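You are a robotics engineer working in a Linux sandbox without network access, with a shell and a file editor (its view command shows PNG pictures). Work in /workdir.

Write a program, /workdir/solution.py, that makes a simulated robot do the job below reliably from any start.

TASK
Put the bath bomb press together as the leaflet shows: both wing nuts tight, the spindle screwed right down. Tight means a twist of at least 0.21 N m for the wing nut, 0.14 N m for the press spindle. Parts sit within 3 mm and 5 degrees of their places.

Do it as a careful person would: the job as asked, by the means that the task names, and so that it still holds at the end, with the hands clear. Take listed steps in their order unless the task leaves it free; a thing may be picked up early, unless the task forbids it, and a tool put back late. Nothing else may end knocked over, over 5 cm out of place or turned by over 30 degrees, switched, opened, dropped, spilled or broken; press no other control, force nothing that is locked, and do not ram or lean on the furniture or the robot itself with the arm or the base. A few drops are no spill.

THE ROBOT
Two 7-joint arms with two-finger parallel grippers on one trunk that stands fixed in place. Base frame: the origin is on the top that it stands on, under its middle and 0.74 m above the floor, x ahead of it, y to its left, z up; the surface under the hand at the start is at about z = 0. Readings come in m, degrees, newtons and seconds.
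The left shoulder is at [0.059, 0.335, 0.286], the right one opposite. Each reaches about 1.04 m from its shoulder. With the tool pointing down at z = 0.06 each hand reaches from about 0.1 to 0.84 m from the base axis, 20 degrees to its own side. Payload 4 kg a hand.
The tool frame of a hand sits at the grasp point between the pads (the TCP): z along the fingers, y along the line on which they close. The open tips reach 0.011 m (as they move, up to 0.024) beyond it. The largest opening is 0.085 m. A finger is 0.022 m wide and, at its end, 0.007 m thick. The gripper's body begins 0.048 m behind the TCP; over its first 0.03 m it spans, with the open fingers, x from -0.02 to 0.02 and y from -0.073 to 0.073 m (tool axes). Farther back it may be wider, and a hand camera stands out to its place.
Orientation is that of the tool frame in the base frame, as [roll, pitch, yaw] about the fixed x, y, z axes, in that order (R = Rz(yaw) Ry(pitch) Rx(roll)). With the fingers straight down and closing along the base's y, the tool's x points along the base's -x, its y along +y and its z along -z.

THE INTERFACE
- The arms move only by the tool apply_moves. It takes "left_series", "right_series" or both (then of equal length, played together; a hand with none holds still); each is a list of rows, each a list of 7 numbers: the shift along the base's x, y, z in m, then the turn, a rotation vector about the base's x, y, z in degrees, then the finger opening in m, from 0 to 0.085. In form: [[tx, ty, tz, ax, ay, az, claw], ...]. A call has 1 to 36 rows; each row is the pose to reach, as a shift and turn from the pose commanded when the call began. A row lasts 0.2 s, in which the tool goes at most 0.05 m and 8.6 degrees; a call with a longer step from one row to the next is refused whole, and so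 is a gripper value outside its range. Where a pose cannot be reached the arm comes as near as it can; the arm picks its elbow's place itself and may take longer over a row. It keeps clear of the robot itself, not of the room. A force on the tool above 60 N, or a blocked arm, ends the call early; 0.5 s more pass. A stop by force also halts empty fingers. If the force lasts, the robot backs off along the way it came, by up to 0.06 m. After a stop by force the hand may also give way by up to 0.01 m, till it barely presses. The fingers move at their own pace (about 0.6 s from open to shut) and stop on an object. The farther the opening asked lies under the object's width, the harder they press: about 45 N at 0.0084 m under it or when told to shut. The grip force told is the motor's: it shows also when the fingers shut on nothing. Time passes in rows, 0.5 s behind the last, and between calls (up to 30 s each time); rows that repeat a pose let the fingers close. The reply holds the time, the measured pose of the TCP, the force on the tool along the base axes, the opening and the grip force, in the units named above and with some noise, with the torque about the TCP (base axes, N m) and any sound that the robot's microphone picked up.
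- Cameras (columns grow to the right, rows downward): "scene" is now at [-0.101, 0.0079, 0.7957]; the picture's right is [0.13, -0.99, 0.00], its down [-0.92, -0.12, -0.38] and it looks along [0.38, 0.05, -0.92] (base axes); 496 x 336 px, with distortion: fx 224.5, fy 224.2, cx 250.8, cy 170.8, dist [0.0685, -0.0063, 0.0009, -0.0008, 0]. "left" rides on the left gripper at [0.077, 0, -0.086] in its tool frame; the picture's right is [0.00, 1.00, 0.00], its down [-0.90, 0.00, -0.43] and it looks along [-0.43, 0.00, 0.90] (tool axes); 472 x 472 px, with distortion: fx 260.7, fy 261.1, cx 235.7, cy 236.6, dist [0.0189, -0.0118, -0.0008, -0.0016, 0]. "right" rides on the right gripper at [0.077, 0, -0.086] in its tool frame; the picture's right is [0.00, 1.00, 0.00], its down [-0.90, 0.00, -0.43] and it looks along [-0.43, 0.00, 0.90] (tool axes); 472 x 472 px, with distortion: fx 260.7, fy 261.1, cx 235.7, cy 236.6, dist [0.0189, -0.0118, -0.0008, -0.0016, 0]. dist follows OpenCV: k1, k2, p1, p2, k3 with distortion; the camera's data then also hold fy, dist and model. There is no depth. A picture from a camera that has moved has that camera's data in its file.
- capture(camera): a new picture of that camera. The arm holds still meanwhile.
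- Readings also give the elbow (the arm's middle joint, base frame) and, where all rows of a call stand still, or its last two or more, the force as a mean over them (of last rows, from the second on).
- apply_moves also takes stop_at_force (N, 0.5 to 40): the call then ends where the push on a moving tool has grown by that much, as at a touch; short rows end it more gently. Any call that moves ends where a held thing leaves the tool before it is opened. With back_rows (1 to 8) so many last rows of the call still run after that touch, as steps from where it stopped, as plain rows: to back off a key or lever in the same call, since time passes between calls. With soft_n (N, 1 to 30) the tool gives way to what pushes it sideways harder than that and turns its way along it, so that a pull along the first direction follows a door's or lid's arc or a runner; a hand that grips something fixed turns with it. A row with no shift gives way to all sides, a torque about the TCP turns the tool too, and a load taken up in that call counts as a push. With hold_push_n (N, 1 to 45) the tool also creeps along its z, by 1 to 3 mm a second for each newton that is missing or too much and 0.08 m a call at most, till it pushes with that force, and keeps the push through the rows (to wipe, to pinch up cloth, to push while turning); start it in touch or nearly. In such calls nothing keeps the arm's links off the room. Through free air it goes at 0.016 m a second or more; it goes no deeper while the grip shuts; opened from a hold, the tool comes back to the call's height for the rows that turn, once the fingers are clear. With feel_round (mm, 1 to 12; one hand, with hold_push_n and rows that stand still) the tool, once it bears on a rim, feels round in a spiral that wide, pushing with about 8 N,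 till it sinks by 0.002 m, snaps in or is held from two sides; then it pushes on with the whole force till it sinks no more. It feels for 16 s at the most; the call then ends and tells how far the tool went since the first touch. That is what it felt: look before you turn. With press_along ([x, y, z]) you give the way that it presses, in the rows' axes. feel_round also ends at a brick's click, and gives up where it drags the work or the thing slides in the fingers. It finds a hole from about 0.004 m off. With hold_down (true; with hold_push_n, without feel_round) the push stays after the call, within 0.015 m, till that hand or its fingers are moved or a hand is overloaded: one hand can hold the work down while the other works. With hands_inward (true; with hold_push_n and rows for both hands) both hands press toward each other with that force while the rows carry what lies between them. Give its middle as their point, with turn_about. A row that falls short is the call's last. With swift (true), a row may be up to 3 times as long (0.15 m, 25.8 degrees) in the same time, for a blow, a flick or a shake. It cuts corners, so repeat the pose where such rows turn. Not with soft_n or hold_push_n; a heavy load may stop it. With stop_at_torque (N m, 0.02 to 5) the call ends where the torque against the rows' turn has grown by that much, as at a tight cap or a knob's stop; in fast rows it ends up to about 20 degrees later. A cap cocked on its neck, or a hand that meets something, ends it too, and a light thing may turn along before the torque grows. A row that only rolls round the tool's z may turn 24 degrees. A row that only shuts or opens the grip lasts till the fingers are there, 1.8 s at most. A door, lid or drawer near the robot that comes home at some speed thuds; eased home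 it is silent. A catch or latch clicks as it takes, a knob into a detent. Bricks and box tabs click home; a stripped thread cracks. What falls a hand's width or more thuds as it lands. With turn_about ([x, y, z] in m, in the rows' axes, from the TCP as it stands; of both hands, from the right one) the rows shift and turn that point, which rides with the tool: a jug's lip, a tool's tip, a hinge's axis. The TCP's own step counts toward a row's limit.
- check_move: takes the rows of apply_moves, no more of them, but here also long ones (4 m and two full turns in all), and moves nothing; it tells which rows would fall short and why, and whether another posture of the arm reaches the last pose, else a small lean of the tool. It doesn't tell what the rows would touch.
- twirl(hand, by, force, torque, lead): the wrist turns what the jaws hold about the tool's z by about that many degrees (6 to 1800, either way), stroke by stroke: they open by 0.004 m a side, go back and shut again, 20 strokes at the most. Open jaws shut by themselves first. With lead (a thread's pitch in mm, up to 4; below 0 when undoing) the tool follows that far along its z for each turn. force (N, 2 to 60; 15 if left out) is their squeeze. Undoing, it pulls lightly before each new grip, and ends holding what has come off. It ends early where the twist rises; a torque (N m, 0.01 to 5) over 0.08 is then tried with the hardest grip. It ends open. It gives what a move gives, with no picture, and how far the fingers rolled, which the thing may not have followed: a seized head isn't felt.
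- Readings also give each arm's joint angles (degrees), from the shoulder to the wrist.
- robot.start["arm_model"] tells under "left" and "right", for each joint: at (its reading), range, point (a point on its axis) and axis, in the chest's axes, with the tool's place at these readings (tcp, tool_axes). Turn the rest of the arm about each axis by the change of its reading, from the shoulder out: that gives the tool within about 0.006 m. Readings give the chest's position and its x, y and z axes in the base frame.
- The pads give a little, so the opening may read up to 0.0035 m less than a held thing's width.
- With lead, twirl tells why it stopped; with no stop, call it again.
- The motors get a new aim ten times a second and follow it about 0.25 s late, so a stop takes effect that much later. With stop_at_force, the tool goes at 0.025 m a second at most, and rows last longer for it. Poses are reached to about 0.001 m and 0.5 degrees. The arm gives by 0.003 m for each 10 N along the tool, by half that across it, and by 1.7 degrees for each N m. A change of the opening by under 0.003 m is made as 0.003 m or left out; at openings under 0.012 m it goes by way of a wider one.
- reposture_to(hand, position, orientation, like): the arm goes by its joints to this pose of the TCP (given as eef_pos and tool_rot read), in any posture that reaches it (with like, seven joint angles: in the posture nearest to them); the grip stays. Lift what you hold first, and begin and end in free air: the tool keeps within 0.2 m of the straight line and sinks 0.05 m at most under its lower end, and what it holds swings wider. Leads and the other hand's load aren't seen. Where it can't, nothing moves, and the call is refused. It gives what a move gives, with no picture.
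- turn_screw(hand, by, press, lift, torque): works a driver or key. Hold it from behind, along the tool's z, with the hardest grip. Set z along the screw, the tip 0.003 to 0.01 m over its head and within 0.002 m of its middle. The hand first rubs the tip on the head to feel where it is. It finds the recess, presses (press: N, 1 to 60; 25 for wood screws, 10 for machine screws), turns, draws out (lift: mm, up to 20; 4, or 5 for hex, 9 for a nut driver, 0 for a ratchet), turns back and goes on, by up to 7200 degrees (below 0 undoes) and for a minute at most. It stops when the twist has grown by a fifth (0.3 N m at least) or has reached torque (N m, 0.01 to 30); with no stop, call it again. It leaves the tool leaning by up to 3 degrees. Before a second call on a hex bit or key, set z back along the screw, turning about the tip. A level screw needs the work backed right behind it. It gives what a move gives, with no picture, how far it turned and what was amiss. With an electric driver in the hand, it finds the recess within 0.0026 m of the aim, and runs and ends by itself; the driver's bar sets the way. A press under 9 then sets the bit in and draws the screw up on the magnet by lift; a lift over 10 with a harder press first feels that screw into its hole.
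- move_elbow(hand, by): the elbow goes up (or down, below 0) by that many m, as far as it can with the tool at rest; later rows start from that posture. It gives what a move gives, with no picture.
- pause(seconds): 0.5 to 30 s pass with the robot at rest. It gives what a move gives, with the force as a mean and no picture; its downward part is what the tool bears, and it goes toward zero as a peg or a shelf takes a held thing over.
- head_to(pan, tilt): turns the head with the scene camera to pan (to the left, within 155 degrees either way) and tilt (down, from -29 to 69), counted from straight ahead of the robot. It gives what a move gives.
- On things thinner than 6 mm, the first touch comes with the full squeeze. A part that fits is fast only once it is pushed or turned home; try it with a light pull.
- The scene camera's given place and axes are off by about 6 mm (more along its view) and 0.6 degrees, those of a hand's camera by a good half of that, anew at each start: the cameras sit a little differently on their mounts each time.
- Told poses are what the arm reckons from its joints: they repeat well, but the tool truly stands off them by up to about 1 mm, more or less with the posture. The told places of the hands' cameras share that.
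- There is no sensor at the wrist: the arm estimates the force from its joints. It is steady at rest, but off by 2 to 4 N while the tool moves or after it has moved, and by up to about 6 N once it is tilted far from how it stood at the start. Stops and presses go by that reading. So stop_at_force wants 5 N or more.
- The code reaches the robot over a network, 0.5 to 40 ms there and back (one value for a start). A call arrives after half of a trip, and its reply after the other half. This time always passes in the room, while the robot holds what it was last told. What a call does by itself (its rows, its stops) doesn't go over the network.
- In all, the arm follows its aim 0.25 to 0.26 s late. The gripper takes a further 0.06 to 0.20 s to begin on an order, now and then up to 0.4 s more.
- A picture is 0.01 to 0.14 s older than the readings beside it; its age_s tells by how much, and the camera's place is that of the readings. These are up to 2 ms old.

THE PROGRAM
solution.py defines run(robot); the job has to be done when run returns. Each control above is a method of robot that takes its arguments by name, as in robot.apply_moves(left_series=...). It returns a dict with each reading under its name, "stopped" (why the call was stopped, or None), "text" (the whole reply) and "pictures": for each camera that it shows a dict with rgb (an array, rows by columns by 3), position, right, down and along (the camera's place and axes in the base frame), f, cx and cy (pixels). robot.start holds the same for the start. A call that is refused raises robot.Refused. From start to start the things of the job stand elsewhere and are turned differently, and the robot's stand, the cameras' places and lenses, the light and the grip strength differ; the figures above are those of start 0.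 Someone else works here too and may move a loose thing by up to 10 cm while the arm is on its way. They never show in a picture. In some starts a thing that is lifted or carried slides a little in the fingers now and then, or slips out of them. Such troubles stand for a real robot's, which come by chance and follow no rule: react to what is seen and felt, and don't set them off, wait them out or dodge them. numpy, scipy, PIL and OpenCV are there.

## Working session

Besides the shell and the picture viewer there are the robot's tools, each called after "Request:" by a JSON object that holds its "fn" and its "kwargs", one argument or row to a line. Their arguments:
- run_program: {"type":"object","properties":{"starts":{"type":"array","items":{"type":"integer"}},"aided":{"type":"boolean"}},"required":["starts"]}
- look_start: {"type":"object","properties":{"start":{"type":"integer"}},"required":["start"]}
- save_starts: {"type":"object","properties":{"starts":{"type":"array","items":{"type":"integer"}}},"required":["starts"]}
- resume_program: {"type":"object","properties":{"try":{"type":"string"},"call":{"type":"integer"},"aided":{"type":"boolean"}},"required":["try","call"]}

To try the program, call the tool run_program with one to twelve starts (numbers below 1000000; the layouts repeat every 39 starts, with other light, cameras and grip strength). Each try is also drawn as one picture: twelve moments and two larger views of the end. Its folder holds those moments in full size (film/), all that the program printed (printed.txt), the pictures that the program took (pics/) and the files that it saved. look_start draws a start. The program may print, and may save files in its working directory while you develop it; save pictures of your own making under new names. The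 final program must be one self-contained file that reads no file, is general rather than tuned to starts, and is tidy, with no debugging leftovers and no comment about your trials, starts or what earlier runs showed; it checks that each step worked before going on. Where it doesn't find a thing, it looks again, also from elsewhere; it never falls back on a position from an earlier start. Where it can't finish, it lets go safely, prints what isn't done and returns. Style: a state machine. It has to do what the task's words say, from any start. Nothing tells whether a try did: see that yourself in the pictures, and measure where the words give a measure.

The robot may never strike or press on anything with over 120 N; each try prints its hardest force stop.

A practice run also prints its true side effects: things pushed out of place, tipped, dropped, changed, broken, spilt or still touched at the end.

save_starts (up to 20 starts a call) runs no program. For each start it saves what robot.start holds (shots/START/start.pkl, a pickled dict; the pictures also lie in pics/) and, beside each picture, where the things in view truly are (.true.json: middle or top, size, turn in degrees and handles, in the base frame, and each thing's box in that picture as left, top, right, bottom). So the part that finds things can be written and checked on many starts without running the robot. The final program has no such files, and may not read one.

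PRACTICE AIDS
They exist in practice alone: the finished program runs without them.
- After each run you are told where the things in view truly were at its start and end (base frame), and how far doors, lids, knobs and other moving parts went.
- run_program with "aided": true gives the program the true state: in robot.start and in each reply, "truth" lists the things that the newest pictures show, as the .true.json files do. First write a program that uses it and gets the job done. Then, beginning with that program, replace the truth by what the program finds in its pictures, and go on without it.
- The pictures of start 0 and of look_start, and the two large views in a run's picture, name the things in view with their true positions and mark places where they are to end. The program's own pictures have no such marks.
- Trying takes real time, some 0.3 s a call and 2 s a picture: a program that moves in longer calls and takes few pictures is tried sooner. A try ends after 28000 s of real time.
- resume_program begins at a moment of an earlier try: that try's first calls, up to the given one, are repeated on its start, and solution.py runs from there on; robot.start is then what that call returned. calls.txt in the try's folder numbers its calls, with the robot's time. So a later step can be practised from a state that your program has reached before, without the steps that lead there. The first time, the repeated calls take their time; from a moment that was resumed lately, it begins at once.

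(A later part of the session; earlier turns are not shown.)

```bash
cd /workdir && cat src/50_arm.py src/34_search.py
```

```text
# ---------------------------------------------------------------- moving an arm

JOINT_SLACK = 3.0


class Setback(Exception):
    """A step did not go as it should; the state machine looks again and retries."""


def rows_of(poses, start, opening):
    """Rows for the poses; their turns go on past a half turn without a jump."""
    rows, last = [], np.zeros(3)
    for p in poses:
        vector = turn_of(p[:3, :3] @ start[:3, :3].T)
        last = min(vector, vector - 360 * unit(vector), key=lambda v: np.linalg.norm(v - last))
        rows.append([*((p[:3, 3] - start[:3, 3]) / 1000).tolist(), *last.tolist(), opening / 1000])
    return rows


def paced(corners, step):
    """The way through the corners as rows no longer than step."""
    fine = [p for pair in itertools.pairwise(corners) for p in line(*pair, step / 4, 2.0)]
    kept = [corners[0]]
    for here, after in itertools.pairwise(fine):
        distance, swing = apart(after, kept[-1])
        if distance > step or swing > 8.0:
            kept.append(here)
    return [*kept[1:], corners[-1]]


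class Arm:
    def __init__(self, rig, side):
        self.rig, self.side = rig, side
        start = rig.robot.start
        chest = pose(1000 * np.array(start["chest position"]), np.array(start["chest axes"]).T)
        self.chain = Chain(start["arm_model"][side], chest)
        self.outward = 1.0 if side == "left" else -1.0
        self.home = pose((300, self.outward * 540, 330), pointing_down(self.outward * 50))
        self.opening = FULL_OPENING
        self.mount = self.white = None

    def reading(self, name):
        return np.array(self.rig.readings[f"{self.side}_{name}"], float)

    @property
    def pose(self):
        axes = Rotation.from_euler("xyz", self.reading("tool_rot"), degrees=True).as_matrix()
        return pose(1000 * self.reading("eef_pos"), axes)

    @property
    def width(self):
        return 1000 * float(self.reading("gripper_width"))

    @property
    def twist(self):
        return float(self.reading("ft_torque")[2])

    @property
    def solids(self):
        tool, elbow = self.pose, 1000 * self.reading("elbow")
        wrist = tool[:3, 3] - self.chain.hand * tool[:3, 2]
        hand = [solid.at(tool) for solid in finger_solids(self.width) + BODY_SOLIDS]
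        return [*hand, rod(wrist, elbow, 55), rod(elbow, self.chain.shoulder, 55)]

    def snap(self):
        return self.rig.robot.capture(camera=self.side)["pictures"][self.side], self.pose, self.width

    def calibrate(self, snaps):
        """Learns the camera's place and colour cast from pictures taken with the fingers open."""
        pictures = [picture for picture, _, _ in snaps]
        self.mount, seen = true_mount(pictures, inverse(snaps[0][1]) @ told_camera(pictures[0]))
        self.white = np.median([white_of(picture) for picture in pictures], 0)
        return seen > 0.5

    def view(self, snap=None):
        picture, tool, width = snap or self.snap()
        blinds = [solid.at(tool) for solid in finger_solids(width) + BODY_SOLIDS[:2]]
        return View(picture, tool @ self.mount, self.white, blinds)

    def play(self, poses, **options):
        """Goes through the poses, one a row; tells why it stopped, if it did."""
        aim = self.pose
        while poses:
            rows = rows_of(poses[:36], aim, self.opening)
            stopped = self.rig.call("apply_moves", **{self.side + "_series": rows}, **options)
            if stopped:
                return stopped
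            aim, poses = poses[:36][-1], poses[36:]
        return None

    def move(self, goal, step=20.0, **options):
        return self.play(line(self.pose, goal, step), **options)

    def feel(self, goal, step, force, near=3.0):
        """Goes toward the goal until something stands firmly in the way; tells how far it is short."""
        for _ in range(4):
            start = self.pose
            stopped = self.play(line(start, goal, step), stop_at_force=force)
            if not stopped or apart(self.pose, goal)[0] < near or apart(self.pose, start)[0] < 2:
                break
        return apart(self.pose, goal)[0]

    def settle(self, goal, weights=(1, 1, 0.3)):
        """Takes up the error that a move leaves; the joints move in small jerks, so it may take a few goes."""
        for _ in range(4):
            error = (self.pose - goal)[:3, 3]
            if np.linalg.norm(error * weights) < 0.4 and apart(self.pose, goal)[1] < 0.5:
                return
            self.play(line(self.pose, goal, 8.0))

    def set_opening(self, opening):
        self.opening = float(np.clip(opening, 0, FULL_OPENING))
        self.play([self.pose])

    def can_play(self, poses):
        every = math.ceil(len(poses) / 36)
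        rows = rows_of(poses[::-1][::every][::-1], self.pose, self.opening)
        try:
            reply = self.rig.robot.check_move(**{self.side + "_series": rows})
        except self.rig.robot.Refused:
            return False
        return "short" not in reply["text"]

    def slack(self, tools, solids=()):
        """The degrees that the joints have to spare on the way through the poses; below 0 if none."""
        least, last = 90.0, None
        for tool in tools:
            solved = self.chain.solve(tool)
            if solved is None or (last is not None and np.abs(solved[0] - last).max() > 120):
                return -1.0
            last, elbow, wrist = solved
            least = min(least, self.chain.slack(last) - JOINT_SLACK)
            if least < 0 or clearance(np.linspace(elbow, wrist, 8), solids, 70) < 60:
                return -1.0
        return least

    def effort(self, a, b):
        """The most that a joint has to turn between two poses."""
        solved = [self.chain.solve(p) for p in (a, b)]
        return np.abs(solved[0][0] - solved[1][0]).max() if all(solved) else 360.0

    def swings(self, goal):
        """The turns about the vertical that take the hand to the goal within its last joint's range."""
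        start = self.pose
        bearings = [math.degrees(math.atan2(*(p[:3, 3] - self.chain.hand * p[:3, 2] - self.chain.shoulder)[1::-1]))
                    for p in (start, goal)]
        joint_now, last_joint = (-self.chain.signs[6] * joints[6]
                                 for joints in (self.reading("joint angles"), self.chain.solve(goal)[0]))
        likely = wrap(bearings[1] - bearings[0]) + last_joint - joint_now
        swing = likely + wrap(lean_and_yaw(goal)[1] - lean_and_yaw(start)[1] - likely)
        return [swing] if abs(last_joint) < 135 else [swing, swing - math.copysign(360, last_joint)]

    def routes(self, goal, swing, solids, load):
        """Clear ways to the goal, lowest first: up, across and down."""
        opening = max(self.opening, self.width)

        def gap(tool):
            hand = hand_gap(tool, opening, solids)
            return hand if load is None else min(hand, clearance(carry(tool, load), solids, 25) + 8)

        start = self.pose
        (lean, yaw), (last_lean, _) = lean_and_yaw(start), lean_and_yaw(goal)
        shares = np.linspace(0, 1, 2 + int((abs(swing) + np.linalg.norm(last_lean - lean)) / 20))
        axes = [pointing_down(yaw + share * swing) for share in shares]
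        margin = min(18.0, gap(start) - 1.5, gap(goal) - 1.5)
        heights = np.arange(min(start[2, 3], goal[2, 3]), 460, 30)
        for style, height in itertools.product(("direct", "upright", "by the middle"), heights):
            a, b = (shifted(p, Z * max(0, height - p[2, 3])) for p in (start, goal))
            places = a[:3, 3] + np.outer(shares, (b - a)[:3, 3])
            if style == "by the middle":
                places[:] = (340, np.clip(a[1, 3] + b[1, 3], -400, 400) / 3, height)
            leans = (lean + np.outer(shares, last_lean - lean)) * (style == "direct")
            across = [pose(place, turn(slant) @ r) for place, slant, r in zip(places, leans, axes)]
            corners = [start, a, *across, b, goal]
            way = paced(corners, 14.0)
            ends = [min(apart(p, start)[0], apart(p, goal)[0]) for p in way]
            if self.keeps_posture(way) and all(gap(p) >= min(18.0, max(margin, end / 6)) for p, end in zip(way, ends)):
                yield corners

    def keeps_posture(self, way):
        """Whether the poses are in reach, and the wrist nowhere so straight that it might flip over."""
        solved = list(map(self.chain.solve, way))
        if not all(solved):
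            return False
        bends = [joints[5] for joints, _, _ in solved]
        return min(bends) > min(25, bends[0] - 4, bends[-1] - 4)

    def travel(self, goal, solids, then=(), load=None):
        """Goes round the solids to the goal, in a posture that also serves the poses after it."""
        if self.chain.solve(goal) is None:
            raise Setback(f"the {self.side} arm cannot reach its goal")
        if self.reading("joint angles")[5] < 0:
            self.unwind()
        choices = (itertools.islice(self.routes(goal, swing, solids, load), 0, 9, 2) for swing in self.swings(goal))
        for corners in itertools.chain.from_iterable(choices):
            way = paced(corners, 40.0 if load is None else 28.0)
            if self.can_play([*way, *then]):
                self.play(way)
                break
        else:
            self.detour(goal, then)
        distance, swing = apart(self.pose, goal)
        if distance > 5 or swing > 3:
            raise Setback(f"the {self.side} arm did not arrive")
        sag = self.chain.solve(goal)[1][2] - 1000 * self.reading("elbow")[2]
        if sag > 15:
            self.rig.call("move_elbow", hand=self.side, by=sag / 1000)

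    def rise(self):
        """Goes straight up, clear of all that is on the table; tells whether it got there."""
        self.move(shifted(self.pose, Z * max(0, 360 - self.pose[2, 3])))
        return self.pose[2, 3] > 330

    def reposture(self, joints):
        tool = self.chain.tool(joints)
        angles = Rotation.from_matrix(tool[:3, :3]).as_euler("xyz", degrees=True)
        self.rig.call("reposture_to", hand=self.side, position=(tool[:3, 3] / 1000).tolist(),
                      orientation=angles.tolist(), like=list(map(float, joints)))

    def unwind(self):
        """Turns a wrist that has flipped over the right way round again, stretched out high over the table."""
        if self.rise():
            now = self.reading("joint angles")
            for lower in ((125, np.clip(now[4], -165, 165), -12, now[6]), (125, 0, 12, 0), (108, 0, 52, 0)):
                self.reposture((45, -15, 0, *lower))

    def detour(self, goal, then):
        """Changes the posture high above the work, then comes down to the goal."""
        solved = self.chain.solve(shifted(goal, Z * max(0, 360 - goal[2, 3])))
        if solved and self.rise():
            self.reposture(solved[0])
            way = line(self.pose, goal, 28.0)
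            if self.can_play([*way, *then]):
                self.play(way)


class Rig:
    """The robot, with its newest readings."""

    def __init__(self, robot):
        self.robot, self.readings = robot, robot.start
        self.arms = (Arm(self, "left"), Arm(self, "right"))

    def other(self, arm):
        return self.arms[arm is self.arms[0]]

    def call(self, name, **arguments):
        try:
            self.readings = getattr(self.robot, name)(**arguments)
        except self.robot.Refused as refusal:
            raise Setback(f"{name} was refused: {refusal}") from refusal
        return self.readings["stopped"]
# ---------------------------------------------------------------- searching the table

class Search:
    """What several views show on level planes over a stretch of the table.

    A thing's edges and colour agree between the views only on the planes where they truly lie.
    """

    CELL, LEVEL, BORDER = 2.0, 4.0, 20

    def __init__(self, views, low, high, screens):
        self.views, self.screens = views, screens
        self.corner = np.array(low, float) - self.CELL * self.BORDER
        coarse = np.ceil(((np.array(high) - low) / self.CELL + 2 * self.BORDER) / 4).astype(int)
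        self.shape = tuple(4 * coarse)
        steps = [self.corner[k] + self.CELL * (4 * np.arange(coarse[k]) + 1.5) for k in (0, 1)]
        self.lattice = np.stack(np.meshgrid(*steps, [0.0], indexing="ij"), -1)[:, :, 0]
        self.planes = {}

    def plane(self, level, hue):
        """A hue on one plane; for no hue the edges, as a vector at twice their normal's angle."""
        if (level, hue) not in self.planes:
            total, weights = 0.0, 0.4
            points = self.lattice + Z * level * self.LEVEL
            for view in self.views:
                pixels = view.project(points)
                weight = view.free(pixels) * ramp(unit(view.eye - points)[..., 2], 0.55, 0.85)
                for solid in self.screens:
                    weight[weight > 0] *= ~solid.hides(points[weight > 0], view.eye)
                pixels, weight = (cv2.resize(a.astype(np.float32), self.shape[::-1]) for a in (pixels, weight))
                image = cv2.remap(view.hue(hue) if hue else view.rgb, pixels, None, cv2.INTER_LINEAR)
                total = total + weight * (image if hue else self.edge_field(image))
                weights = weights + weight
            self.planes[level, hue] = np.round(127 * total / weights).astype(np.int8)
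        return self.planes[level, hue]

    @staticmethod
    def edge_field(image):
        def mean(a):
            return cv2.transform(a, np.full((1, 3), 1 / 3))

        dx, dy = cv2.Sobel(image, -1, 0, 1, scale=0.25), cv2.Sobel(image, -1, 1, 0, scale=0.25)
        xx, yy, xy = mean(dx * dx), mean(dy * dy), mean(dx * dy)
        strength = xx + yy + (0.09 * (mean(image) + 0.25)) ** 2
        return np.stack([cv2.GaussianBlur(a / strength, (0, 0), 0.8) for a in (xx - yy, 2 * xy)])

    def gather(self, cells, points, hue):
        """The planes' values under the points, set off from each cell."""
        offsets = np.round(points[:, :2] / self.CELL).astype(int) @ [self.shape[1], 1]
        for offset, height in zip(offsets, points[:, 2]):
            plane = self.plane(round(height / self.LEVEL), hue)
            yield plane.reshape(*plane.shape[:-2], -1).take(cells + offset, axis=-1, mode="clip")

    def likely_cells(self, shape, p):
        """Every other cell round which the shape's hue shows, and some edge."""
        marks = carry(p, shape.marks)
        level = round(marks[:, 2].mean() / self.LEVEL)
        spread = max(2.0, np.abs(marks[:, :2]).mean() / self.CELL)
        coloured = cv2.GaussianBlur(self.plane(level, shape.hue).astype(np.float32), (0, 0), spread)
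        busy = cv2.GaussianBlur(np.hypot(*self.plane(level, None).astype(np.float32)), (0, 0), spread)
        likely = np.zeros(self.shape, bool)
        inner = (slice(self.BORDER, -self.BORDER, 2),) * 2
        likely[inner] = ((coloured > 6) & (busy > 4))[inner]
        return np.flatnonzero(likely)

    def guesses(self, shape, rests, count, taken):
        """The likeliest poses of a shape that rests in one of the ways, outside the taken solids."""
        centre = shape.marks.mean(0)
        rests = [shifted(p, -carry(p, centre) * [1, 1, 0]) for p in rests]
        cells = functools.reduce(np.union1d, (self.likely_cells(shape, p) for p in (rests[0], rests[-1])))
        places = self.corner + self.CELL * np.stack(np.unravel_index(cells, self.shape), 1)
        for solid in taken:
            vacant = solid.distance(np.c_[places, np.full(len(cells), carry(rests[0], centre)[2])]) > 3
            cells, places = cells[vacant], places[vacant]
        best, which = np.zeros(len(cells)), np.zeros(len(cells), int)
        for index, p in enumerate(rests):
            points, tangents = shape.plan(p)
            double = 2 * np.arctan2(tangents[:, 1], tangents[:, 0])
            wanted = -np.stack([np.cos(double), np.sin(double)], 1).astype(np.float32)
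            edges = sum(w @ values for w, values in zip(wanted, self.gather(cells, points, None)))
            colour = sum(v.astype(np.float32) for v in self.gather(cells, carry(p, shape.marks), shape.hue))
            score = np.maximum(edges / len(points) + 10, 0) * colour / len(shape.marks)
            which[score > best] = index
            best = np.maximum(best, score)
        found = []
        while len(found) < count and best.any():
            top = best.argmax()
            found.append(shifted(rests[which[top]], [*places[top], 0]))
            best[np.linalg.norm(places - places[top], axis=1) < 18] = 0
        return found
```

```bash
cd /workdir && cat src/30_vision.py src/32_mount.py; cat dev/runlib.py dev/show.py dev/relook.py dev/resurvey.py dev/auto.py dev/build.py
```

```text
# ---------------------------------------------------------------- pictures and model fitting

def ramp(value, low, high):
    return np.clip((value - low) / (high - low), 0, 1)


def sample(image, pixels):
    """The image's values at the pixels, between pixel centres too."""
    flat = pixels.reshape(-1, 2).astype(np.float32)
    count = len(flat)
    flat = np.resize(flat, (count // 1024 + 1, 1024, 2))
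    values = cv2.remap(image, flat, None, cv2.INTER_LINEAR, borderMode=cv2.BORDER_REPLICATE)
    return values.reshape(-1, *image.shape[2:])[:count].reshape(*pixels.shape[:-1], *image.shape[2:])


def told_camera(picture):
    return pose(1000 * np.array(picture["position"]),
                np.array([picture["right"], picture["down"], picture["along"]]).T)


def white_of(picture):
    """The colour of the bare table, which fills most of the picture's middle."""
    height, width = picture["rgb"].shape[:2]
    pixels = picture["rgb"][height // 6:height * 5 // 6, width // 6:width * 5 // 6]
    pixels = pixels.reshape(-1, 3).astype(float) + 1
    pixels = pixels[pixels.sum(1) > np.median(pixels.sum(1))]
    tints = pixels / pixels.sum(1, keepdims=True)
    plain = np.abs(tints - np.median(tints, 0)).sum(1)
    return np.median(pixels[plain <= np.median(plain)], 0)


def hue_map(rgb, name):
    red, green, blue = cv2.split(cv2.GaussianBlur(rgb, (0, 0), 0.6))
    light = (red + green + blue) / 3
    warm = (red - blue) / (red + blue + 0.06)
    golden = (green - blue) / (green + blue + 0.05)
    grey = ramp(np.abs(warm), 0.24, 0.12)
    if name == "teal":
        return ramp((green + blue - 2 * red) / (green + blue + 2 * red + 0.12), 0.08, 0.2)
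    if name == "yellow":
        return ramp(golden, 0.28, 0.4) * ramp(warm, 0.2, 0.3)
    if name == "brass":
        around = cv2.medianBlur((255 * np.clip(golden, 0.1, 0.24)).astype(np.uint8), 41) / np.float32(255)
        return ramp(golden - around, 0.04, 0.14) * ramp(warm, 0.15, 0.25)
    if name == "wood":
        return ramp(warm, 0.10, 0.18) * ramp(golden, 0.42, 0.32)
    if name == "dark":
        return grey * ramp(light, 0.52, 0.38)
    if name == "wire":
        disc = cv2.getStructuringElement(cv2.MORPH_ELLIPSE, (7, 7))
        ridges = [cv2.GaussianBlur(cv2.morphologyEx(rgb.mean(-1), kind, disc), (0, 0), 2.2)
                  for kind in (cv2.MORPH_TOPHAT, cv2.MORPH_BLACKHAT)]
        return ramp(np.minimum(*ridges) / (cv2.GaussianBlur(light, (0, 0), 2) + 0.5), 0.007, 0.028)
    return grey * ramp(light, 0.15, 0.3)


class View:
    """A white-balanced picture with its camera's pose and the solids that block it."""

    def __init__(self, picture, camera, white, blinds=()):
        self.camera, self.eye, self.blinds = camera, camera[:3, 3], list(blinds)
        self.focal = np.array([picture["f"], picture.get("fy", picture["f"])])
        self.centre = np.array([picture["cx"], picture["cy"]])
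        self.lens = np.array(picture.get("dist", np.zeros(5)), float)
        self.hues = {}
        self.size = np.array(picture["rgb"].shape[1::-1])
        self.rgb = cv2.GaussianBlur((picture["rgb"] / white).astype(np.float32), (0, 0), 0.6)

    def moved(self, motion):
        """The same view in another frame."""
        other = copy.copy(self)
        other.camera = motion @ self.camera
        other.eye, other.blinds = other.camera[:3, 3], [solid.at(motion) for solid in self.blinds]
        return other

    def project(self, points):
        local = (points - self.eye) @ self.camera[:3, :3]
        depth = np.maximum(local[..., 2], 1.0)
        u, v = (np.clip(local[..., k] / depth, -1.6, 1.6) for k in (0, 1))
        k1, k2, p1, p2 = self.lens[:4]
        square = u * u + v * v
        gain = 1 + square * (k1 + k2 * square)
        return np.stack([u * gain + 2 * p1 * u * v + p2 * (square + 2 * u * u),
                         v * gain + 2 * p2 * u * v + p1 * (square + 2 * v * v)], -1) * self.focal + self.centre

    def within(self, pixels, border=3):
        return ((pixels > border) & (pixels < self.size - 1 - border)).all(-1)

    def unblocked(self):
        """A mask of the pixels that the blinds leave free."""
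        mask = np.ones(self.size[::-1], np.uint8)
        for solid in self.blinds:
            cv2.fillConvexPoly(mask, cv2.convexHull(self.project(solid.skin(15)).astype(np.int32)), 0)
        return cv2.erode(mask, np.ones((7, 7)))

    def free(self, pixels):
        return self.within(pixels) & (sample(self.unblocked, pixels) > 0)

    def across(self, points, tangents):
        """The pixels of edge points and the picture's directions across the edges there."""
        pixels = self.project(points)
        along = unit(self.project(points + 0.2 * tangents) - pixels)
        return pixels, np.stack([along[..., 1], -along[..., 0]], -1)

    def hue(self, name):
        """How much each pixel looks like a kind of surface, from 0 to 1."""
        if name not in self.hues:
            self.hues[name] = hue_map(self.rgb, name)
        return self.hues[name]

    def edge_near(self, pixels, normals, reach, hue):
        """For each pixel the offset along its normal to the likeliest edge, and that edge's clarity."""
        offsets = np.arange(-reach - 2, reach + 2.01, 0.5)
        lines = pixels[:, None] + normals[:, None] * offsets[:, None]
        side = normals[:, None, ::-1] * [1, -1]
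        profile = sum(sample(self.rgb, lines + k * side) for k in (-1, 0, 1)) / 3
        slope = np.linalg.norm(profile[:, 3:-1] - profile[:, 1:-3], axis=-1)
        clarity = slope[:, 2:-2] / (profile[:, 4:-4].mean(-1) + 0.25)
        merit = np.sqrt(clarity) * np.exp(-0.5 * (offsets[4:-4] / reach) ** 2)
        if hue not in ("steel", "wood", "wire"):
            member = sample(self.hue(hue), lines)
            merit *= 0.4 + np.abs(member[:, 8:] - member[:, :-8])
        merit *= (slope[:, 2:-2] >= slope[:, 1:-3]) & (slope[:, 2:-2] > slope[:, 3:-1])
        rows, best = np.arange(len(pixels)), merit.argmax(1)
        a, b, c = (slope[rows, best + k] for k in (1, 2, 3))
        offset = offsets[best + 4] + np.clip(0.25 * (a - c) / np.minimum(a - 2 * b + c, -1e-6), -0.5, 0.5)
        return offset, np.where(merit[rows, best] > 0, ramp(clarity[rows, best], 0.04, 0.14), 0)


# An edge sample is a row of seven: point, tangent and a radius. With a radius, the point
# lies on a cylinder's axis and stands for its outline on one side, as a camera sees it.

def stroke(corners, spacing=4.0):
    rows = []
    for a, b in itertools.pairwise(np.asarray(corners, float)):
        count = max(1, round(np.linalg.norm(b - a) / spacing))
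        rows += [[*(a + (b - a) * (k + 0.5) / count), *unit(b - a), 0] for k in range(count)]
    return np.array(rows)


def rim(radius, z, x=0.0, y=0.0, spacing=3.0):
    points = circle(radius, z, max(14, round(6.3 * radius / spacing)))
    return np.c_[points + [x, y, 0], cross(Z, points) / radius, np.zeros(len(points))]


def flanks(radius, low, high, x=0.0, y=0.0, spacing=3.0):
    axis = stroke([(x, y, low), (x, y, high)], spacing)[:, :6]
    return np.concatenate([np.c_[axis, np.full(len(axis), side * radius)] for side in (-1, 1)])


def oblong(half_x, half_y, z, x=0.0, y=0.0, spacing=5.0):
    signs = [(-1, -1), (1, -1), (1, 1), (-1, 1), (-1, -1)]
    return stroke([(x + a * half_x, y + b * half_y, z) for a, b in signs], spacing)


class Shape:
    """A thing's solids, the edges that show in a picture, its colour and points that have it."""

    def __init__(self, solids, edges, hue=None, marks=()):
        self.solids, self.edges = solids, np.concatenate(edges)
        self.hue, self.marks = hue, np.array(marks, float)

    def at(self, p):
        return [solid.at(p) for solid in self.solids]

    def skin(self):
        return np.concatenate([solid.skin(np.clip(solid.half.max() / 4, 2, 6)) for solid in self.solids])

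    def middle(self):
        bounds = np.array([solid.bounds for solid in self.solids])
        return (bounds[:, :3].min(0) + bounds[:, 3:].max(0)) / 2

    def radius(self):
        return np.linalg.norm(self.skin - self.middle, axis=1).max()

    def plan(self, p, most=60):
        """Points and tangents of the level edges that show from above."""
        points, tangents = carry(p, self.edges[:, :3]), self.edges[:, 3:6] @ p[:3, :3].T
        points += self.edges[:, 6:] * unit(cross(tangents, Z))
        seen = np.abs(tangents[:, 2]) < 0.6
        for solid in self.at(p):
            seen[seen] = solid.distance(points[seen] + 3 * Z) > 0.3
        keep = np.unique(np.linspace(0, seen.sum() - 1, most).astype(int))
        return points[seen][keep], tangents[seen][keep]

    def colour_match(self, p, views, others=()):
        """How well the views show the shape's hue at its marks."""
        marks, values = carry(p, self.marks), [np.zeros(1)]
        for view in views:
            seen = view.free(view.project(marks))
            for solid in others:
                seen[seen] = ~solid.hides(marks[seen], view.eye)
            values.append(sample(view.hue(self.hue), view.project(marks))[seen])
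        return float(np.concatenate(values).mean())

    def outline(self, p, view, others=()):
        """Points and tangents of the edges that the view shows of the shape at pose p."""
        points, tangents = carry(p, self.edges[:, :3]), self.edges[:, 3:6] @ p[:3, :3].T
        radius = self.edges[:, 6:]
        toward = view.eye - points
        toward -= tangents * (toward * tangents).sum(1, keepdims=True)
        lean = np.abs(radius) / np.maximum(np.linalg.norm(toward, axis=1, keepdims=True), 1e-6)
        points = points + np.abs(radius) * np.minimum(lean, 1) * unit(toward)
        points += radius * np.sqrt(np.maximum(1 - lean ** 2, 0)) * cross(tangents, unit(toward))
        seen = (lean[:, 0] < 0.7) & view.within(view.project(points))
        seen &= np.linalg.norm(cross(tangents, unit(view.eye - points)), axis=1) > 0.2
        for solids, slack in ((self.at(p), 0.35), (view.blinds, -1.0), (others, 0.35)):
            for solid in solids:
                seen[seen] = ~solid.hides(points[seen], view.eye, slack)
        return points[seen], tangents[seen]


class Coil(Shape):
    """A spring, which is told from other things by the even pitch of its turns."""

    PITCH, RADIUS = 7.14, 8.6
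    HEIGHTS = np.arange(9, 93, 0.5)

    def colour_match(self, p, views, others=()):
        axis, window = carry(p, np.outer(self.HEIGHTS, Z)), np.hanning(len(self.HEIGHTS))
        scores, weights = [0.7], [0.25]
        for view in views:
            side = unit(cross(view.eye - axis, p[:3, 2]))
            front = cross(p[:3, 2], side)
            lines = view.project(np.stack([axis + self.RADIUS * (math.cos(a) * front + math.sin(a) * side)
                                           for a in np.radians((-60, -30, 0, 30, 60))]))
            seen = view.free(lines[2])
            for solid in others:
                seen[seen] = ~solid.hides((axis + self.RADIUS * front)[seen], view.eye)
            shades = np.log(sample(view.rgb, lines).mean(-1) + 0.1)
            waves = (shades - cv2.blur(shades, (29, 1))) * np.exp(2j * np.pi * self.HEIGHTS / self.PITCH)
            depth = 2 * np.abs(waves @ (window * seen)).mean() / (window @ seen + 1)
            scale = np.linalg.norm(lines[2, -1] - lines[2, 0]) / np.ptp(self.HEIGHTS)
            scores.append(1.5 * ramp(depth, 0.015, max(0.03, 0.09 * scale - 0.01)))
            weights.append(ramp(scale, 0.45, 0.8) * ramp(seen.mean(), 0.4, 0.8))
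        return super().colour_match(p, views, others) * np.average(scores, weights=weights)


class Fit(typing.NamedTuple):
    pose: np.ndarray
    support: float
    count: int


def pixel_rates(view, points, normals, centre):
    """How the points' pixels move along the normals with a shift and a turn about the centre."""
    pixels = view.project(points)
    shift = np.stack([((view.project(points + 0.1 * axis) - pixels) * normals).sum(1) / 0.1
                      for axis in (X, Y, Z)], 1)
    return np.c_[shift, np.radians(cross(points - centre, shift))]


def fit(shape, start, views, spread, reaches=(6, 4, 2.5, 1.5, 1.5), others=(), axes=None, prior=None):
    """Draws a shape's edges onto the pictures' edges.

    spread tells how far the pose may stray from the prior: three shifts and three turns,
    along the given axes. The fit's support is the share of the edges that were found.
    """
    prior = start if prior is None else prior
    frame = np.kron(np.eye(2), np.eye(3) if axes is None else axes)
    stiffness = frame @ np.diag(1 / np.square(spread)) @ frame.T
    p, support, count = start, 0.0, 0
    for reach in reaches:
        rates, offsets, clarity = [], [], []
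        for view in views:
            points, tangents = shape.outline(p, view, others)
            if len(points):
                pixels, normals = view.across(points, tangents)
                offset, clear = view.edge_near(pixels, normals, reach, shape.hue)
                rates.append(pixel_rates(view, points, normals, p[:3, 3]))
                offsets.append(offset)
                clarity.append(clear)
        if not rates:
            return Fit(p, 0.0, 0)
        rates, offsets, clarity = map(np.concatenate, (rates, offsets, clarity))
        strayed = np.r_[p[:3, 3] - prior[:3, 3], turn_of(p[:3, :3] @ prior[:3, :3].T)]
        change = np.zeros(6)
        for scale in (reach, reach / 2, reach / 3, reach / 3):
            weights = clarity / (1 + ((offsets - rates @ change) / scale) ** 2) / scale ** 2 / 4
            change = np.linalg.solve(rates.T @ (weights[:, None] * rates) + stiffness,
                                     rates.T @ (weights * offsets) - stiffness @ strayed)
        p = pose(p[:3, 3] + change[:3], turn(change[3:]) @ p[:3, :3])
        support = float(np.mean(clarity * np.exp(-0.5 * ((offsets - rates @ change) / 0.6) ** 2)))
        count = len(offsets)
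    return Fit(p, support, count)
# ---------------------------------------------------------------- a hand camera's true place

# Stretches of one open finger's outline in the tool frame, with the finger on their right.
FINGER_OUTLINE = np.array([
    [(-3.41, 42.6, 10.26), (7.31, 42.6, 10.26)], [(-10.44, 42.6, -23.65), (-10.41, 42.6, 4.85)],
    [(10.41, 44.14, 8.19), (10.38, 50.19, 8.32)], [(10.56, 8.99, -49.12), (10.45, 15.78, -49.08)],
    [(10.62, 2.08, -50.72), (10.56, 8.14, -49.06)], [(8.24, 16.18, -50.47), (8.42, 18.74, -51.61)],
    [(8.29, 19.15, -51.75), (8.55, 21, -53.16)], [(8.67, 21.35, -53.6), (8.46, 22.72, -54.81)],
    [(7.57, 55.85, -10.9), (7.61, 55.9, -18.91)], [(11.65, 52.4, -28.02), (12.93, 53.59, -30.61)],
    [(12.89, 55.33, -33.15), (11.33, 57.32, -35.43)]])


def true_mount(pictures, told):
    """The camera's pose in the tool frame, from the open fingers' outline in its pictures."""
    shares = (np.arange(8)[:, None, None] + 0.5) / 8
    points = (FINGER_OUTLINE[:, 0] * (1 - shares) + FINGER_OUTLINE[:, 1] * shares).reshape(-1, 3)
    tangents = np.tile(unit(FINGER_OUTLINE[:, 1] - FINGER_OUTLINE[:, 0]), (8, 1))
    points, tangents = np.r_[points, points * [1, -1, 1]], np.r_[tangents, tangents * [-1, 1, -1]]
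    view = View(pictures[0], told, np.ones(3))
    light = np.mean([cv2.GaussianBlur(p["rgb"].mean(2).astype(np.float32), (0, 0), 0.6) for p in pictures], 0)

    normals = view.across(points, tangents)[1]
    shifts = np.stack(np.meshgrid(*np.linspace(-1, 1, 25) * [[10], [9], [14]]), -1).reshape(-1, 3)
    pixels = view.project(points[::2] + shifts[:, None])
    smooth = cv2.GaussianBlur(np.log(light + 10), (0, 0), 1.5)
    steps = sample(smooth, pixels + 2.5 * normals[::2]) - sample(smooth, pixels - 2.5 * normals[::2])
    hand = pose(shifts[np.clip(steps, -0.5, 0.5).sum(1).argmax()])

    for reach in (5, 3, 2, 2, 2):
        moved = carry(hand, points)
        pixels, normals = view.across(moved, tangents @ hand[:3, :3].T)
        offsets = np.arange(-reach - 1, reach + 1.01, 0.25)
        lines = pixels[:, None] + normals[:, None] * offsets[:, None]
        profile = sum(sample(light, lines + k * normals[:, None, ::-1] * [1, -1]) for k in (-1, 0, 1)) / 3
        slope = profile[:, 8:] - profile[:, :-8]
        rows, best = np.arange(len(points)), np.clip(slope.argmax(1), 2, slope.shape[1] - 3)
        a, b, c = (slope[rows, best + k] for k in (-2, 0, 2))
        found = offsets[best + 4] + np.clip(0.25 * (a - c) / np.minimum(a - 2 * b + c, -1e-6), -0.5, 0.5)
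        clear = (b > 8) & view.within(pixels) & (np.abs(found) < reach - 0.5)
        rates, change = pixel_rates(view, moved, normals, view.eye), np.zeros(6)
        stiffness = np.diag([0.01, 0.01, 0.01, 8, 8, 8])
        for scale in (reach / 2, reach / 4, reach / 6, reach / 6):
            weights = clear / (scale ** 2 + (found - rates @ change) ** 2)
            change = np.linalg.solve(rates.T @ (weights[:, None] * rates) + stiffness, rates.T @ (weights * found)
                                     - stiffness @ np.r_[0, 0, 0, turn_of(hand[:3, :3])])
        hand = pose(view.eye + change[:3], turn(change[3:])) @ pose(-view.eye) @ hand
    return inverse(hand) @ told, float(np.mean(clear & (np.abs(found - rates @ change) < 0.6)))
# dev: views of a finished run, by call number, with the job's checkpoints
exec(open('/workdir/dev/load.py').read())
class Run:
    def __init__(s,name):
        s.d=f'/workdir/runs/{name}'; s.S={x['i']:x for x in shots(s.d+'/log.pkl')}
        s.cps=sorted(glob.glob(s.d+'/cp/*.pkl')); s.last=s.job(s.cps[-1])
    def job(s,path):
        name,st=load_checkpoint(path if '/' in path else s.d+'/cp/'+path); job=Job.__new__(Job); job.__dict__.update(st); return job
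    def states(s,step=None,name=None):
        for p in s.cps:
            n,st,nm=os.path.basename(p)[:-4].split('_')[:3]
            if (step is None or int(st) in np.atleast_1d(step)) and name in (None,nm): yield int(n),int(st),nm,p
    def view(s,i):
        x=s.S[i]; return s.last.rig.arms[x['side']=='right'].view((x['pic'],x['tool'],x['width']))
    def shots_of(s,n):
        nxt=min([m for m,_,_,_ in s.states() if m>n],default=9999); return [i for i in s.S if n<i<=nxt]
    def true(s,i,name,near):
        T=find(s.S[i]['truth'],NAMES[name]); 
        return min(T,key=lambda t:np.linalg.norm(1000*np.array(t['centre'])-near)) if T else None
import sys,re,glob
# show.py RUN [from_step to_step] [-v] : compact dev log
A=[a for a in sys.argv[1:] if a[0]!='-']; run=A[0]; lo=int(A[1]) if len(A)>1 else 0; hi=int(A[2]) if len(A)>2 else 99; V='-v' in sys.argv
for d in sorted(glob.glob(f'/workdir/runs/{run}*')):
    if '_start' in run and not d.endswith(run): continue
    print('==',d.split('/')[-1]); step=0; o=''
    for l in open(d+'/dev.txt'):
        m=re.match(r'\[(\d+) t=(\d+) cpu=(\d+)\] (\d+) (\w+) ?(.*)',l)
        if m:
            step=int(m[4])
            if lo<=step<=hi and m[5]!='choose':
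                o+=(f'\n{step} {m[5][:3].upper()} {m[6]} [{m[1]} t{m[2]}]' if m[5] in('locate','survey') else f' |{m[5][:4]}{m[1]}')
        elif lo<=step<=hi and not l.startswith("    [('"):
            l=re.sub(r'\s+',' ',l.strip()).replace('[ ','[').replace(' ]',']')
            l=l.replace('; the commanded pose is now the measured one','').replace('the torque grew by the amount asked','TQ').replace('stopped in ','')
            l=re.sub(r' \((left|right) hand\)','',l)
            if l.startswith('stroke') and not V: w=l.split(); o+=f' {float(w[1]):.0f}@{float(w[2]):.1f}'+(f'F{max(abs(float(x.strip("[]"))) for x in w[4:]):.0f}' if max(abs(float(x.strip("[]"))) for x in w[4:])>6 else ''); continue
            if l.startswith('twist'): t=float(l.split()[1]); o+=f'({t:.2f})' if abs(t)>.09 else ''; continue
            if l.endswith('TQ'): o+=' TQ'; continue
            l=re.sub(r'(-?\d+\.\d)\d+',r'\1',l) if not l.startswith(('seen','held','base','guide')) else l[:10]+re.sub(r'(-?\d+\.\d)\d+',r'\1',l[10:])
            if not V:
                if l.startswith('at '): continue
                if l.startswith(('base','guide','block','held')):
                    n=[abs(float(x)) for x in re.findall(r'-?\d+\.\d*',l[10:])]
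                    if max(n)<2.5: l=l[:10].strip()
                if l.startswith('gripped'): l=' '.join(l.split()[:3])
                l=re.sub(r' turned \[.*?\]','',l) if not l.startswith('held') else l; l=re.sub(r'moved \[.*?\] \| ','',l)
            o+=' '+l.replace('moved ','').replace('vs truth ','e').replace('tilt ','t')[:150]
    print(o)
# relook.py PART RUN... : redo locate/verify fits offline against truth
exec(open('/workdir/dev/runlib.py').read())
for name in sys.argv[2:]:
    r=Run(name); o=''
    for n,st,nm,p in r.states():
        if nm not in('locate','verify'): continue
        job=r.job(p); ids=r.shots_of(n)[:2]; part=job.part
        if part.name!=sys.argv[1] or len(ids)<2: continue
        views=[r.view(i) for i in ids]; t=r.true(ids[-1],part.name,part.middle)
        if t is None or np.linalg.norm(part.middle-1000*np.array(t['centre']))>40: continue
        if nm=='locate': m,q=job.scene.find_near(part,views)
        else: part.in_press=True; m,q=job.scene.judge(part,part.pose,views,IN_PRESS,CLOSE[1:])
        e=carry(q,part.shape.middle)-1000*np.array(t['centre']); o+=f" {nm[0]}{n}:{m:.2f}/{np.hypot(*e[:2]):.1f},{e[2]:.0f}/t{tilt_of(q)-t['tilt']:.0f}"
    _print(name,o,flush=True)
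# resurvey.py RUN : redo every survey of a run offline, compare with truth
exec(open('/workdir/dev/runlib.py').read())
for name in sys.argv[1:]:
    r=Run(name)
    for n,st,nm,p in r.states(name='survey'):
        job=r.job(p); ids=r.shots_of(n)
        if not ids: continue
        views=[r.view(i) for i in ids]; t0=time.time(); job.scene.read(views,job.part if job.held is not None else None); th=[t for i in ids for t in r.S[i]['truth'] or []]; o=''
        for x in job.scene.parts:
            if x.in_press: continue
            T=find(th,NAMES[x.name])
            if x.pose is None: o+=f' {x.name}:LOST'; continue
            if not T: o+=f' {x.name}:?'; continue
            e=min(np.linalg.norm((x.middle-1000*np.array(t['centre']))[:2]) for t in T)
            if e>5 or x.name==os.environ.get('P'): o+=f' {x.name}:e{e:.0f} t{tilt_of(x.pose):.0f} m{job.scene.judge(x,x.pose,views,LOOSE)[0]:.2f}'
        _print(name,n,f'{time.time()-t0:.0f}s',o,flush=True)
def run(robot):
    import glob
    path=None
    if robot.start['time_s']>0:
        for f in sorted(glob.glob('/workdir/runs/*/dev.txt')):
            for l in open(f):
                w=l.replace('[','').replace(']','').split()
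                if l.startswith("[") and "t=" in l and abs(float(w[1][2:])-robot.start['time_s'])<3:
                    p=f'{os.path.dirname(f)}/cp/{int(w[0]):04d}_{w[3]}_{w[4]}.pkl'
                    if os.path.exists(p) and path is None:
                        r=load_checkpoint(p)[1]['rig'].readings
                        if all(np.allclose(r[k],robot.start[k],atol=.0006) for k in('left_eef_pos','right_eef_pos')): path=p
        print('resuming',path); assert path
    job,state=dev_job(robot,resume=path); job.most=45; dev_loop(job,state)
import sys,glob
parts=[open(f).read() for f in sorted(glob.glob('/workdir/src/*.py'))]
src='\n\n'.join(parts)
if len(sys.argv)>1:
    src+='\n\n'+open('/workdir/dev/devtools.py').read()
    for f in sys.argv[1:]:
        src+='\n\n'+(open(f).read() if f.endswith('.py') else f)
open('/workdir/solution.py','w').write(src)
```

```bash
cd /workdir && python3 dev/show.py 024_start19 4 5 | cut -c1-900; python3 dev/show.py 024_start2 4 5 | cut -c1-700; ls runs/024_start19/cp | tail -30 | tr '\n' ' '
```

```text
== 024_start19

4 LOC spring [171 t247] seen 0.74 e[0.1 0.3 0.] t0.0/0 plan left cost 5.1 w 20 lean 0 yaw -93 to base True |appr179 seen 0.69 e[-0.0 -0.3 -0.0] t0.0/0 |gras182 gripped 19.2 34.3 |carr187 stop 189 row 6: the held thing left the tool SETBACK the left arm did not arrive |reco189
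4 SUR spring [191 t270]
4 LOC spring [231 t312] seen 0.19 e[-76.5 -599.8 4.4] t85.6/90 seen 0.21 e[-175.5 -518.1 3.3] t84.3/90
4 LOC spring [245 t360] seen 0.33 e[-182.4 -502.1 0.4] t90.0/90 seen 0.23 e[-174.8 -536.5 4.2] t85.6/90 plan left cost 21.1 w 20 lean 0 yaw 15 to table False |appr261 seen 0.03 e[-173.8 -536.1 4.2] t85.6/90
4 LOC spring [264 t399] seen 0.21 e[-174.6 -533.9 3.9] t86.3/90 seen 0.35 e[-197.1 -543.1 -0.2] t90.0/90 |nudg280 SETBACK there is no way to take the spring |reco280
4 SUR spring [281 t430]
4 LOC spring [321 t473] seen 0.77 e[-0.3 0.3 -0.] t0.0/0 plan left cost 5.6 w 20 lean 0 yaw 100 to base True |appr328 seen 0.59 e[-0.4 -0.2 0.0] t0.0/0 |gras331 gripped 19.2 33.7 |carr336 held 0.68 held 0.85 base 0.77 |inse342 inserted 0.3 [0.1 -0.9] [0.1 1.2 -0.1] |rele345 |veri347 base 0.77 seen 0.69 e[-0.3 0.5 0.3] t0.3/0
5 LOC spring [353 t542] seen 0.38 e[-0.0 0.9 0.4] t90.0/90 plan left cost 11.0 w 21 lean 0 yaw -105 to table False |appr359 seen 0.36 e[0.2 0.3 0.3] t90.0/90 |gras362 gripped 19.6 32.9 |carr367 held 0.33 e[-0.4 2.0 -3.1] t89.7/90 |inse370 inserted -2.5 [0.4 0.7] [0. 0.2 1.4] |rele372
5 LOC spring [374 t574] seen 0.28 e[4.7 -25.7 41.2] t1.3/90 seen 0.33 e[0.3 0.3 -0.6] t90.0/90 plan left cost 9.5 w 19 lean 0 yaw 75 to table False |appr388 seen 0.41 e[-0.2 0.8 -0.6] t90.0/90 |gras393 gripped 19.2 39.3 |carr398 held 0.44 e[-0.5 0.7 -4.2] t90.0/90 |inse401 inserted -3.5 [0.6 0.4] [0.3 0. 4.] |rele403
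5 LOC spring [405 t625] seen 0.35 e[-1.0 -1.2 -0.5] t90.0/90 plan left cost 9.3 w 19 lean 0 yaw 75 to table False |appr411 seen 0.35 e[-0.8 -0.2 -0.6] t90.0/90 |gras414 gripped 19.6 35.3 stop 419 row 7: the held thing left the tool SETBACK the spring is not in the fingers |reco419
5 SUR spring [421 t647]
5 LOC spring [455 t682] seen 0.24 e[-126.7 -300.6 -49.3] t90.0/0 seen 0.14 e[-15.8 -301.7 -13.7] t1.7/0 SETBACK the spring is not where it was |reco471
5 SUR spring [472 t735]
5 LOC spring [512 t782] seen 0.22 e[-59.2 -298.9 -49.5] t90.0/0 seen 0.22 e[-149.2 -234.4 -46.9] t85.8/0
5 LOC spring [526 t827] seen 0.21 e[-153.2 -234.1 -42.8] t82.3/0 seen 0.42 e[-167.1 -246.1 -47.8] t87.7/0 |nudg542 SETBACK there is no way to take the spring |reco542
5 SUR spring [543 t866]
5 LOC spring [584 t907] seen 0.35 e[-142.4 -295.7 -45.8] t85.7/0 |nudg591 SETBACK there is no way to take the spring |reco591
5 SUR spring [592 t941]
5 LOC spring [626 t978] seen 0.20 e[-36.5 -333.6 -8.1] t2.8/0 seen 0.14 e[-15.4 -301.6 -8.3] t5.1/0 SETBACK the spring is not where it was |reco640
5 SUR spring [641 t1024]
5 LOC spring [682 t1072] seen 0.07 e[28.9 255.2 41.9] t9.6/90 seen 0.07 e[28.9 255.2 41.9] t9.6/90 seen 0.10 e[55.8 210.6 41.3] t2.2/90 SETBACK the spring is not where it was |reco697
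5 SUR spring [698 t1122]
5 LOC spring [738 t1162] seen 0.16 e[20.2 1.6 -0.9] t0.0/0 seen 0.17 e[17.8 1.7 -0.4] t4.4/0 SETBACK the spring is not where it was |reco753
5 SUR spring [754 t1220] |fini788 Not done (the spring is not where it was): spring, platen, cross bar, wing nut, wing nut, spindle
== 024_start2

4 LOC spring [201 t279] seen 0.73 e[-0.2 -0.1 0.] t0.0/0 plan left cost 7.8 w 20 lean 0 yaw -99 to base True |appr207 seen 0.66 e[0.2 -1.5 -0.0] t0.0/0 |gras210 gripped 19.2 16.7 |carr215 held 0.66 e[0.0 -0.2 3.7] t0.3/0 held 0.75 e[0.1 0.0 3.8] t0.3/0 base 0.62 |inse221 inserted -0.1 [-0.6 0.2] [2.1 0. 1.9] |rele228 |veri230 base 0.73 seen 0.66 e[0.3 -0.4 0.8] t0.2/0
5 LOC spring [236 t321] seen 0.61 e[0.4 0.0 -0.0] t0.0/0 plan left cost 5.3 w 20 lean 0 yaw 120 to base True |appr243 seen 0.60 e[0.6 -0.7 -0.] t0.0/0 |gras246 gripped 19.2 18.4 |carr251 stop 253 row 9: the held thing left the tool SETBACK the left arm did not arrive |reco253
5 SUR spring [255 t344]
5 LOC spring [295 t382] seen 0.18 e[65.6 -250.7 -50.1] t89.0/0 seen 0.42 e[54.2 -216.4 -44.5] t90.0/0
5 LOC spring [309 t426] seen 0.55 e[54.1 -217.7 -46.5] t90.0/0 |nudg317 SETBACK there is no way to take the spring |reco317
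5 SUR spring [318 t445]
5 LOC spring [362 t493] seen 0.37 e[47.9 -254.2 -52.5] t90.0/0
5 LOC spring [369 t525] seen 0.38 e[43.2 -258.4 -59.4] t90.0/0 |nudg375 SETBACK there is no way to take the spring |reco375
5 SUR spring [376 t536]
5 LOC spring [410 t574] seen 0.23 e[43.5 -276.6 -51.3] t90.0/0 seen 0.19 e[66.8 -186.3 -45.1] t85.3/0 SETBACK the spring is not where it was |reco424
5 SUR spring [425 t623] CHECK 442 (row 10: joint 1 at its end ; short by 0.0 m and 4.0 degrees; another posture of the arm reaches the last CHECK 443 (row 11: joint 1 at its end ; short by 0.0 m and 7.0 degrees; another posture of the arm reaches the last CHECK 444 (row 12: joint 1 at its end ; short by 0.0 m and 7.0 degrees; another posture of the arm reaches the last CHECK 445 (row 10: joint 1 at its end ; short by 0.0 m and 5.0 degrees; another posture of the arm reaches the last CHECK 446 (row 11: joint 1 at its end ; short by 0.0 m and 4.0 degrees; another posture of the arm reaches the last DETOUR
5 LOC spring [473 t674] seen 0.35 e[51.3 -244.6 -44.6] t84.7/0
5 LOC spring [479 t704] seen 0.37 e[43.6 -217.3 -41.0] t80.2/0
5 LOC spring [486 t714] seen 0.27 e[44.5 -274.4 -43.5] t83.5/0 seen 0.23 e[51.6 -226.5 -50.4] t89.9/0 |nudg500 SETBACK there is no way to take the spring |reco500
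5 SUR spring [501 t745]
5 LOC spring [544 t790] seen 0.11 e[212.1 -68.0 55.2] t7.2/90 seen 0.25 e[379.0 -61.4 -0.2] t3.2/0
5 LOC spring [560 t833] CHECK 567 (row 2: joint 1 at its end ; short by 0.0 m and 3.0 degrees; another posture of the arm reaches the last p CHECK 568 (row 3: joint 1 at its end ; short by 0.0 m and 6.0 degrees; another posture of the arm reaches the last p CHECK 569 (row 4: joint 1 at its end ; short by 0.0 m and 7.0 degrees; another posture of the arm reaches the last p CHECK 570 (row 4: joint 1 at its end ; short by 0.0 m and 0.0 degrees; another posture of the arm reaches the last po CHECK 571 (row 4: joint 1 at its end ; short by 0.0 m and 0.0 degrees; another posture of the arm reaches the last po SETBACK the left arm did not arrive |reco572
5 SUR spring [573 t856]
5 LOC spring [607 t895] seen 0.40 e[46.0 -275.3 -49.4] t90.0/0 |nudg613
5 LOC spring [623 t942] seen 0.21 e[48.3 -276.7 -49.1] t82.0/0 seen 0.21 e[45.4 -273.0 -46.3] t90.0/0
5 LOC spring [640 t969] seen 0.35 e[46. -275.6 -49.4] t90.0/0 |nudg648
5 LOC spring [657 t1008] seen 0.19 e[53.8 -274.0 -37.8] t76.6/0 seen 0.46 e[50.1 -216.5 -50.3] t90.0/0
5 LOC spring [673 t1031] seen 0.64 e[54.5 -215.6 -59.4] t90.0/0 |nudg681 SETBACK there is no way to take the spring |reco681 |fini682 Not done (there is no way to take the spring): spring, platen, cross bar, wing nut, wing nut, spindle
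0419_5_recover.pkl 0421_5_survey.pkl 0455_5_choose.pkl 0455_5_locate.pkl 0471_5_recover.pkl 0472_5_survey.pkl 0512_5_choose.pkl 0512_5_locate.pkl 0526_5_locate.pkl 0542_5_nudge.pkl 0542_5_recover.pkl 0543_5_survey.pkl 0584_5_choose.pkl 0584_5_locate.pkl 0591_5_nudge.pkl 0591_5_recover.pkl 0592_5_survey.pkl 0626_5_choose.pkl 0626_5_locate.pkl 0640_5_recover.pkl 0641_5_survey.pkl 0682_5_choose.pkl 0682_5_locate.pkl 0697_5_recover.pkl 0698_5_survey.pkl 0738_5_choose.pkl 0738_5_locate.pkl 0753_5_recover.pkl 0754_5_survey.pkl 0788_5_finish.pkl 
```

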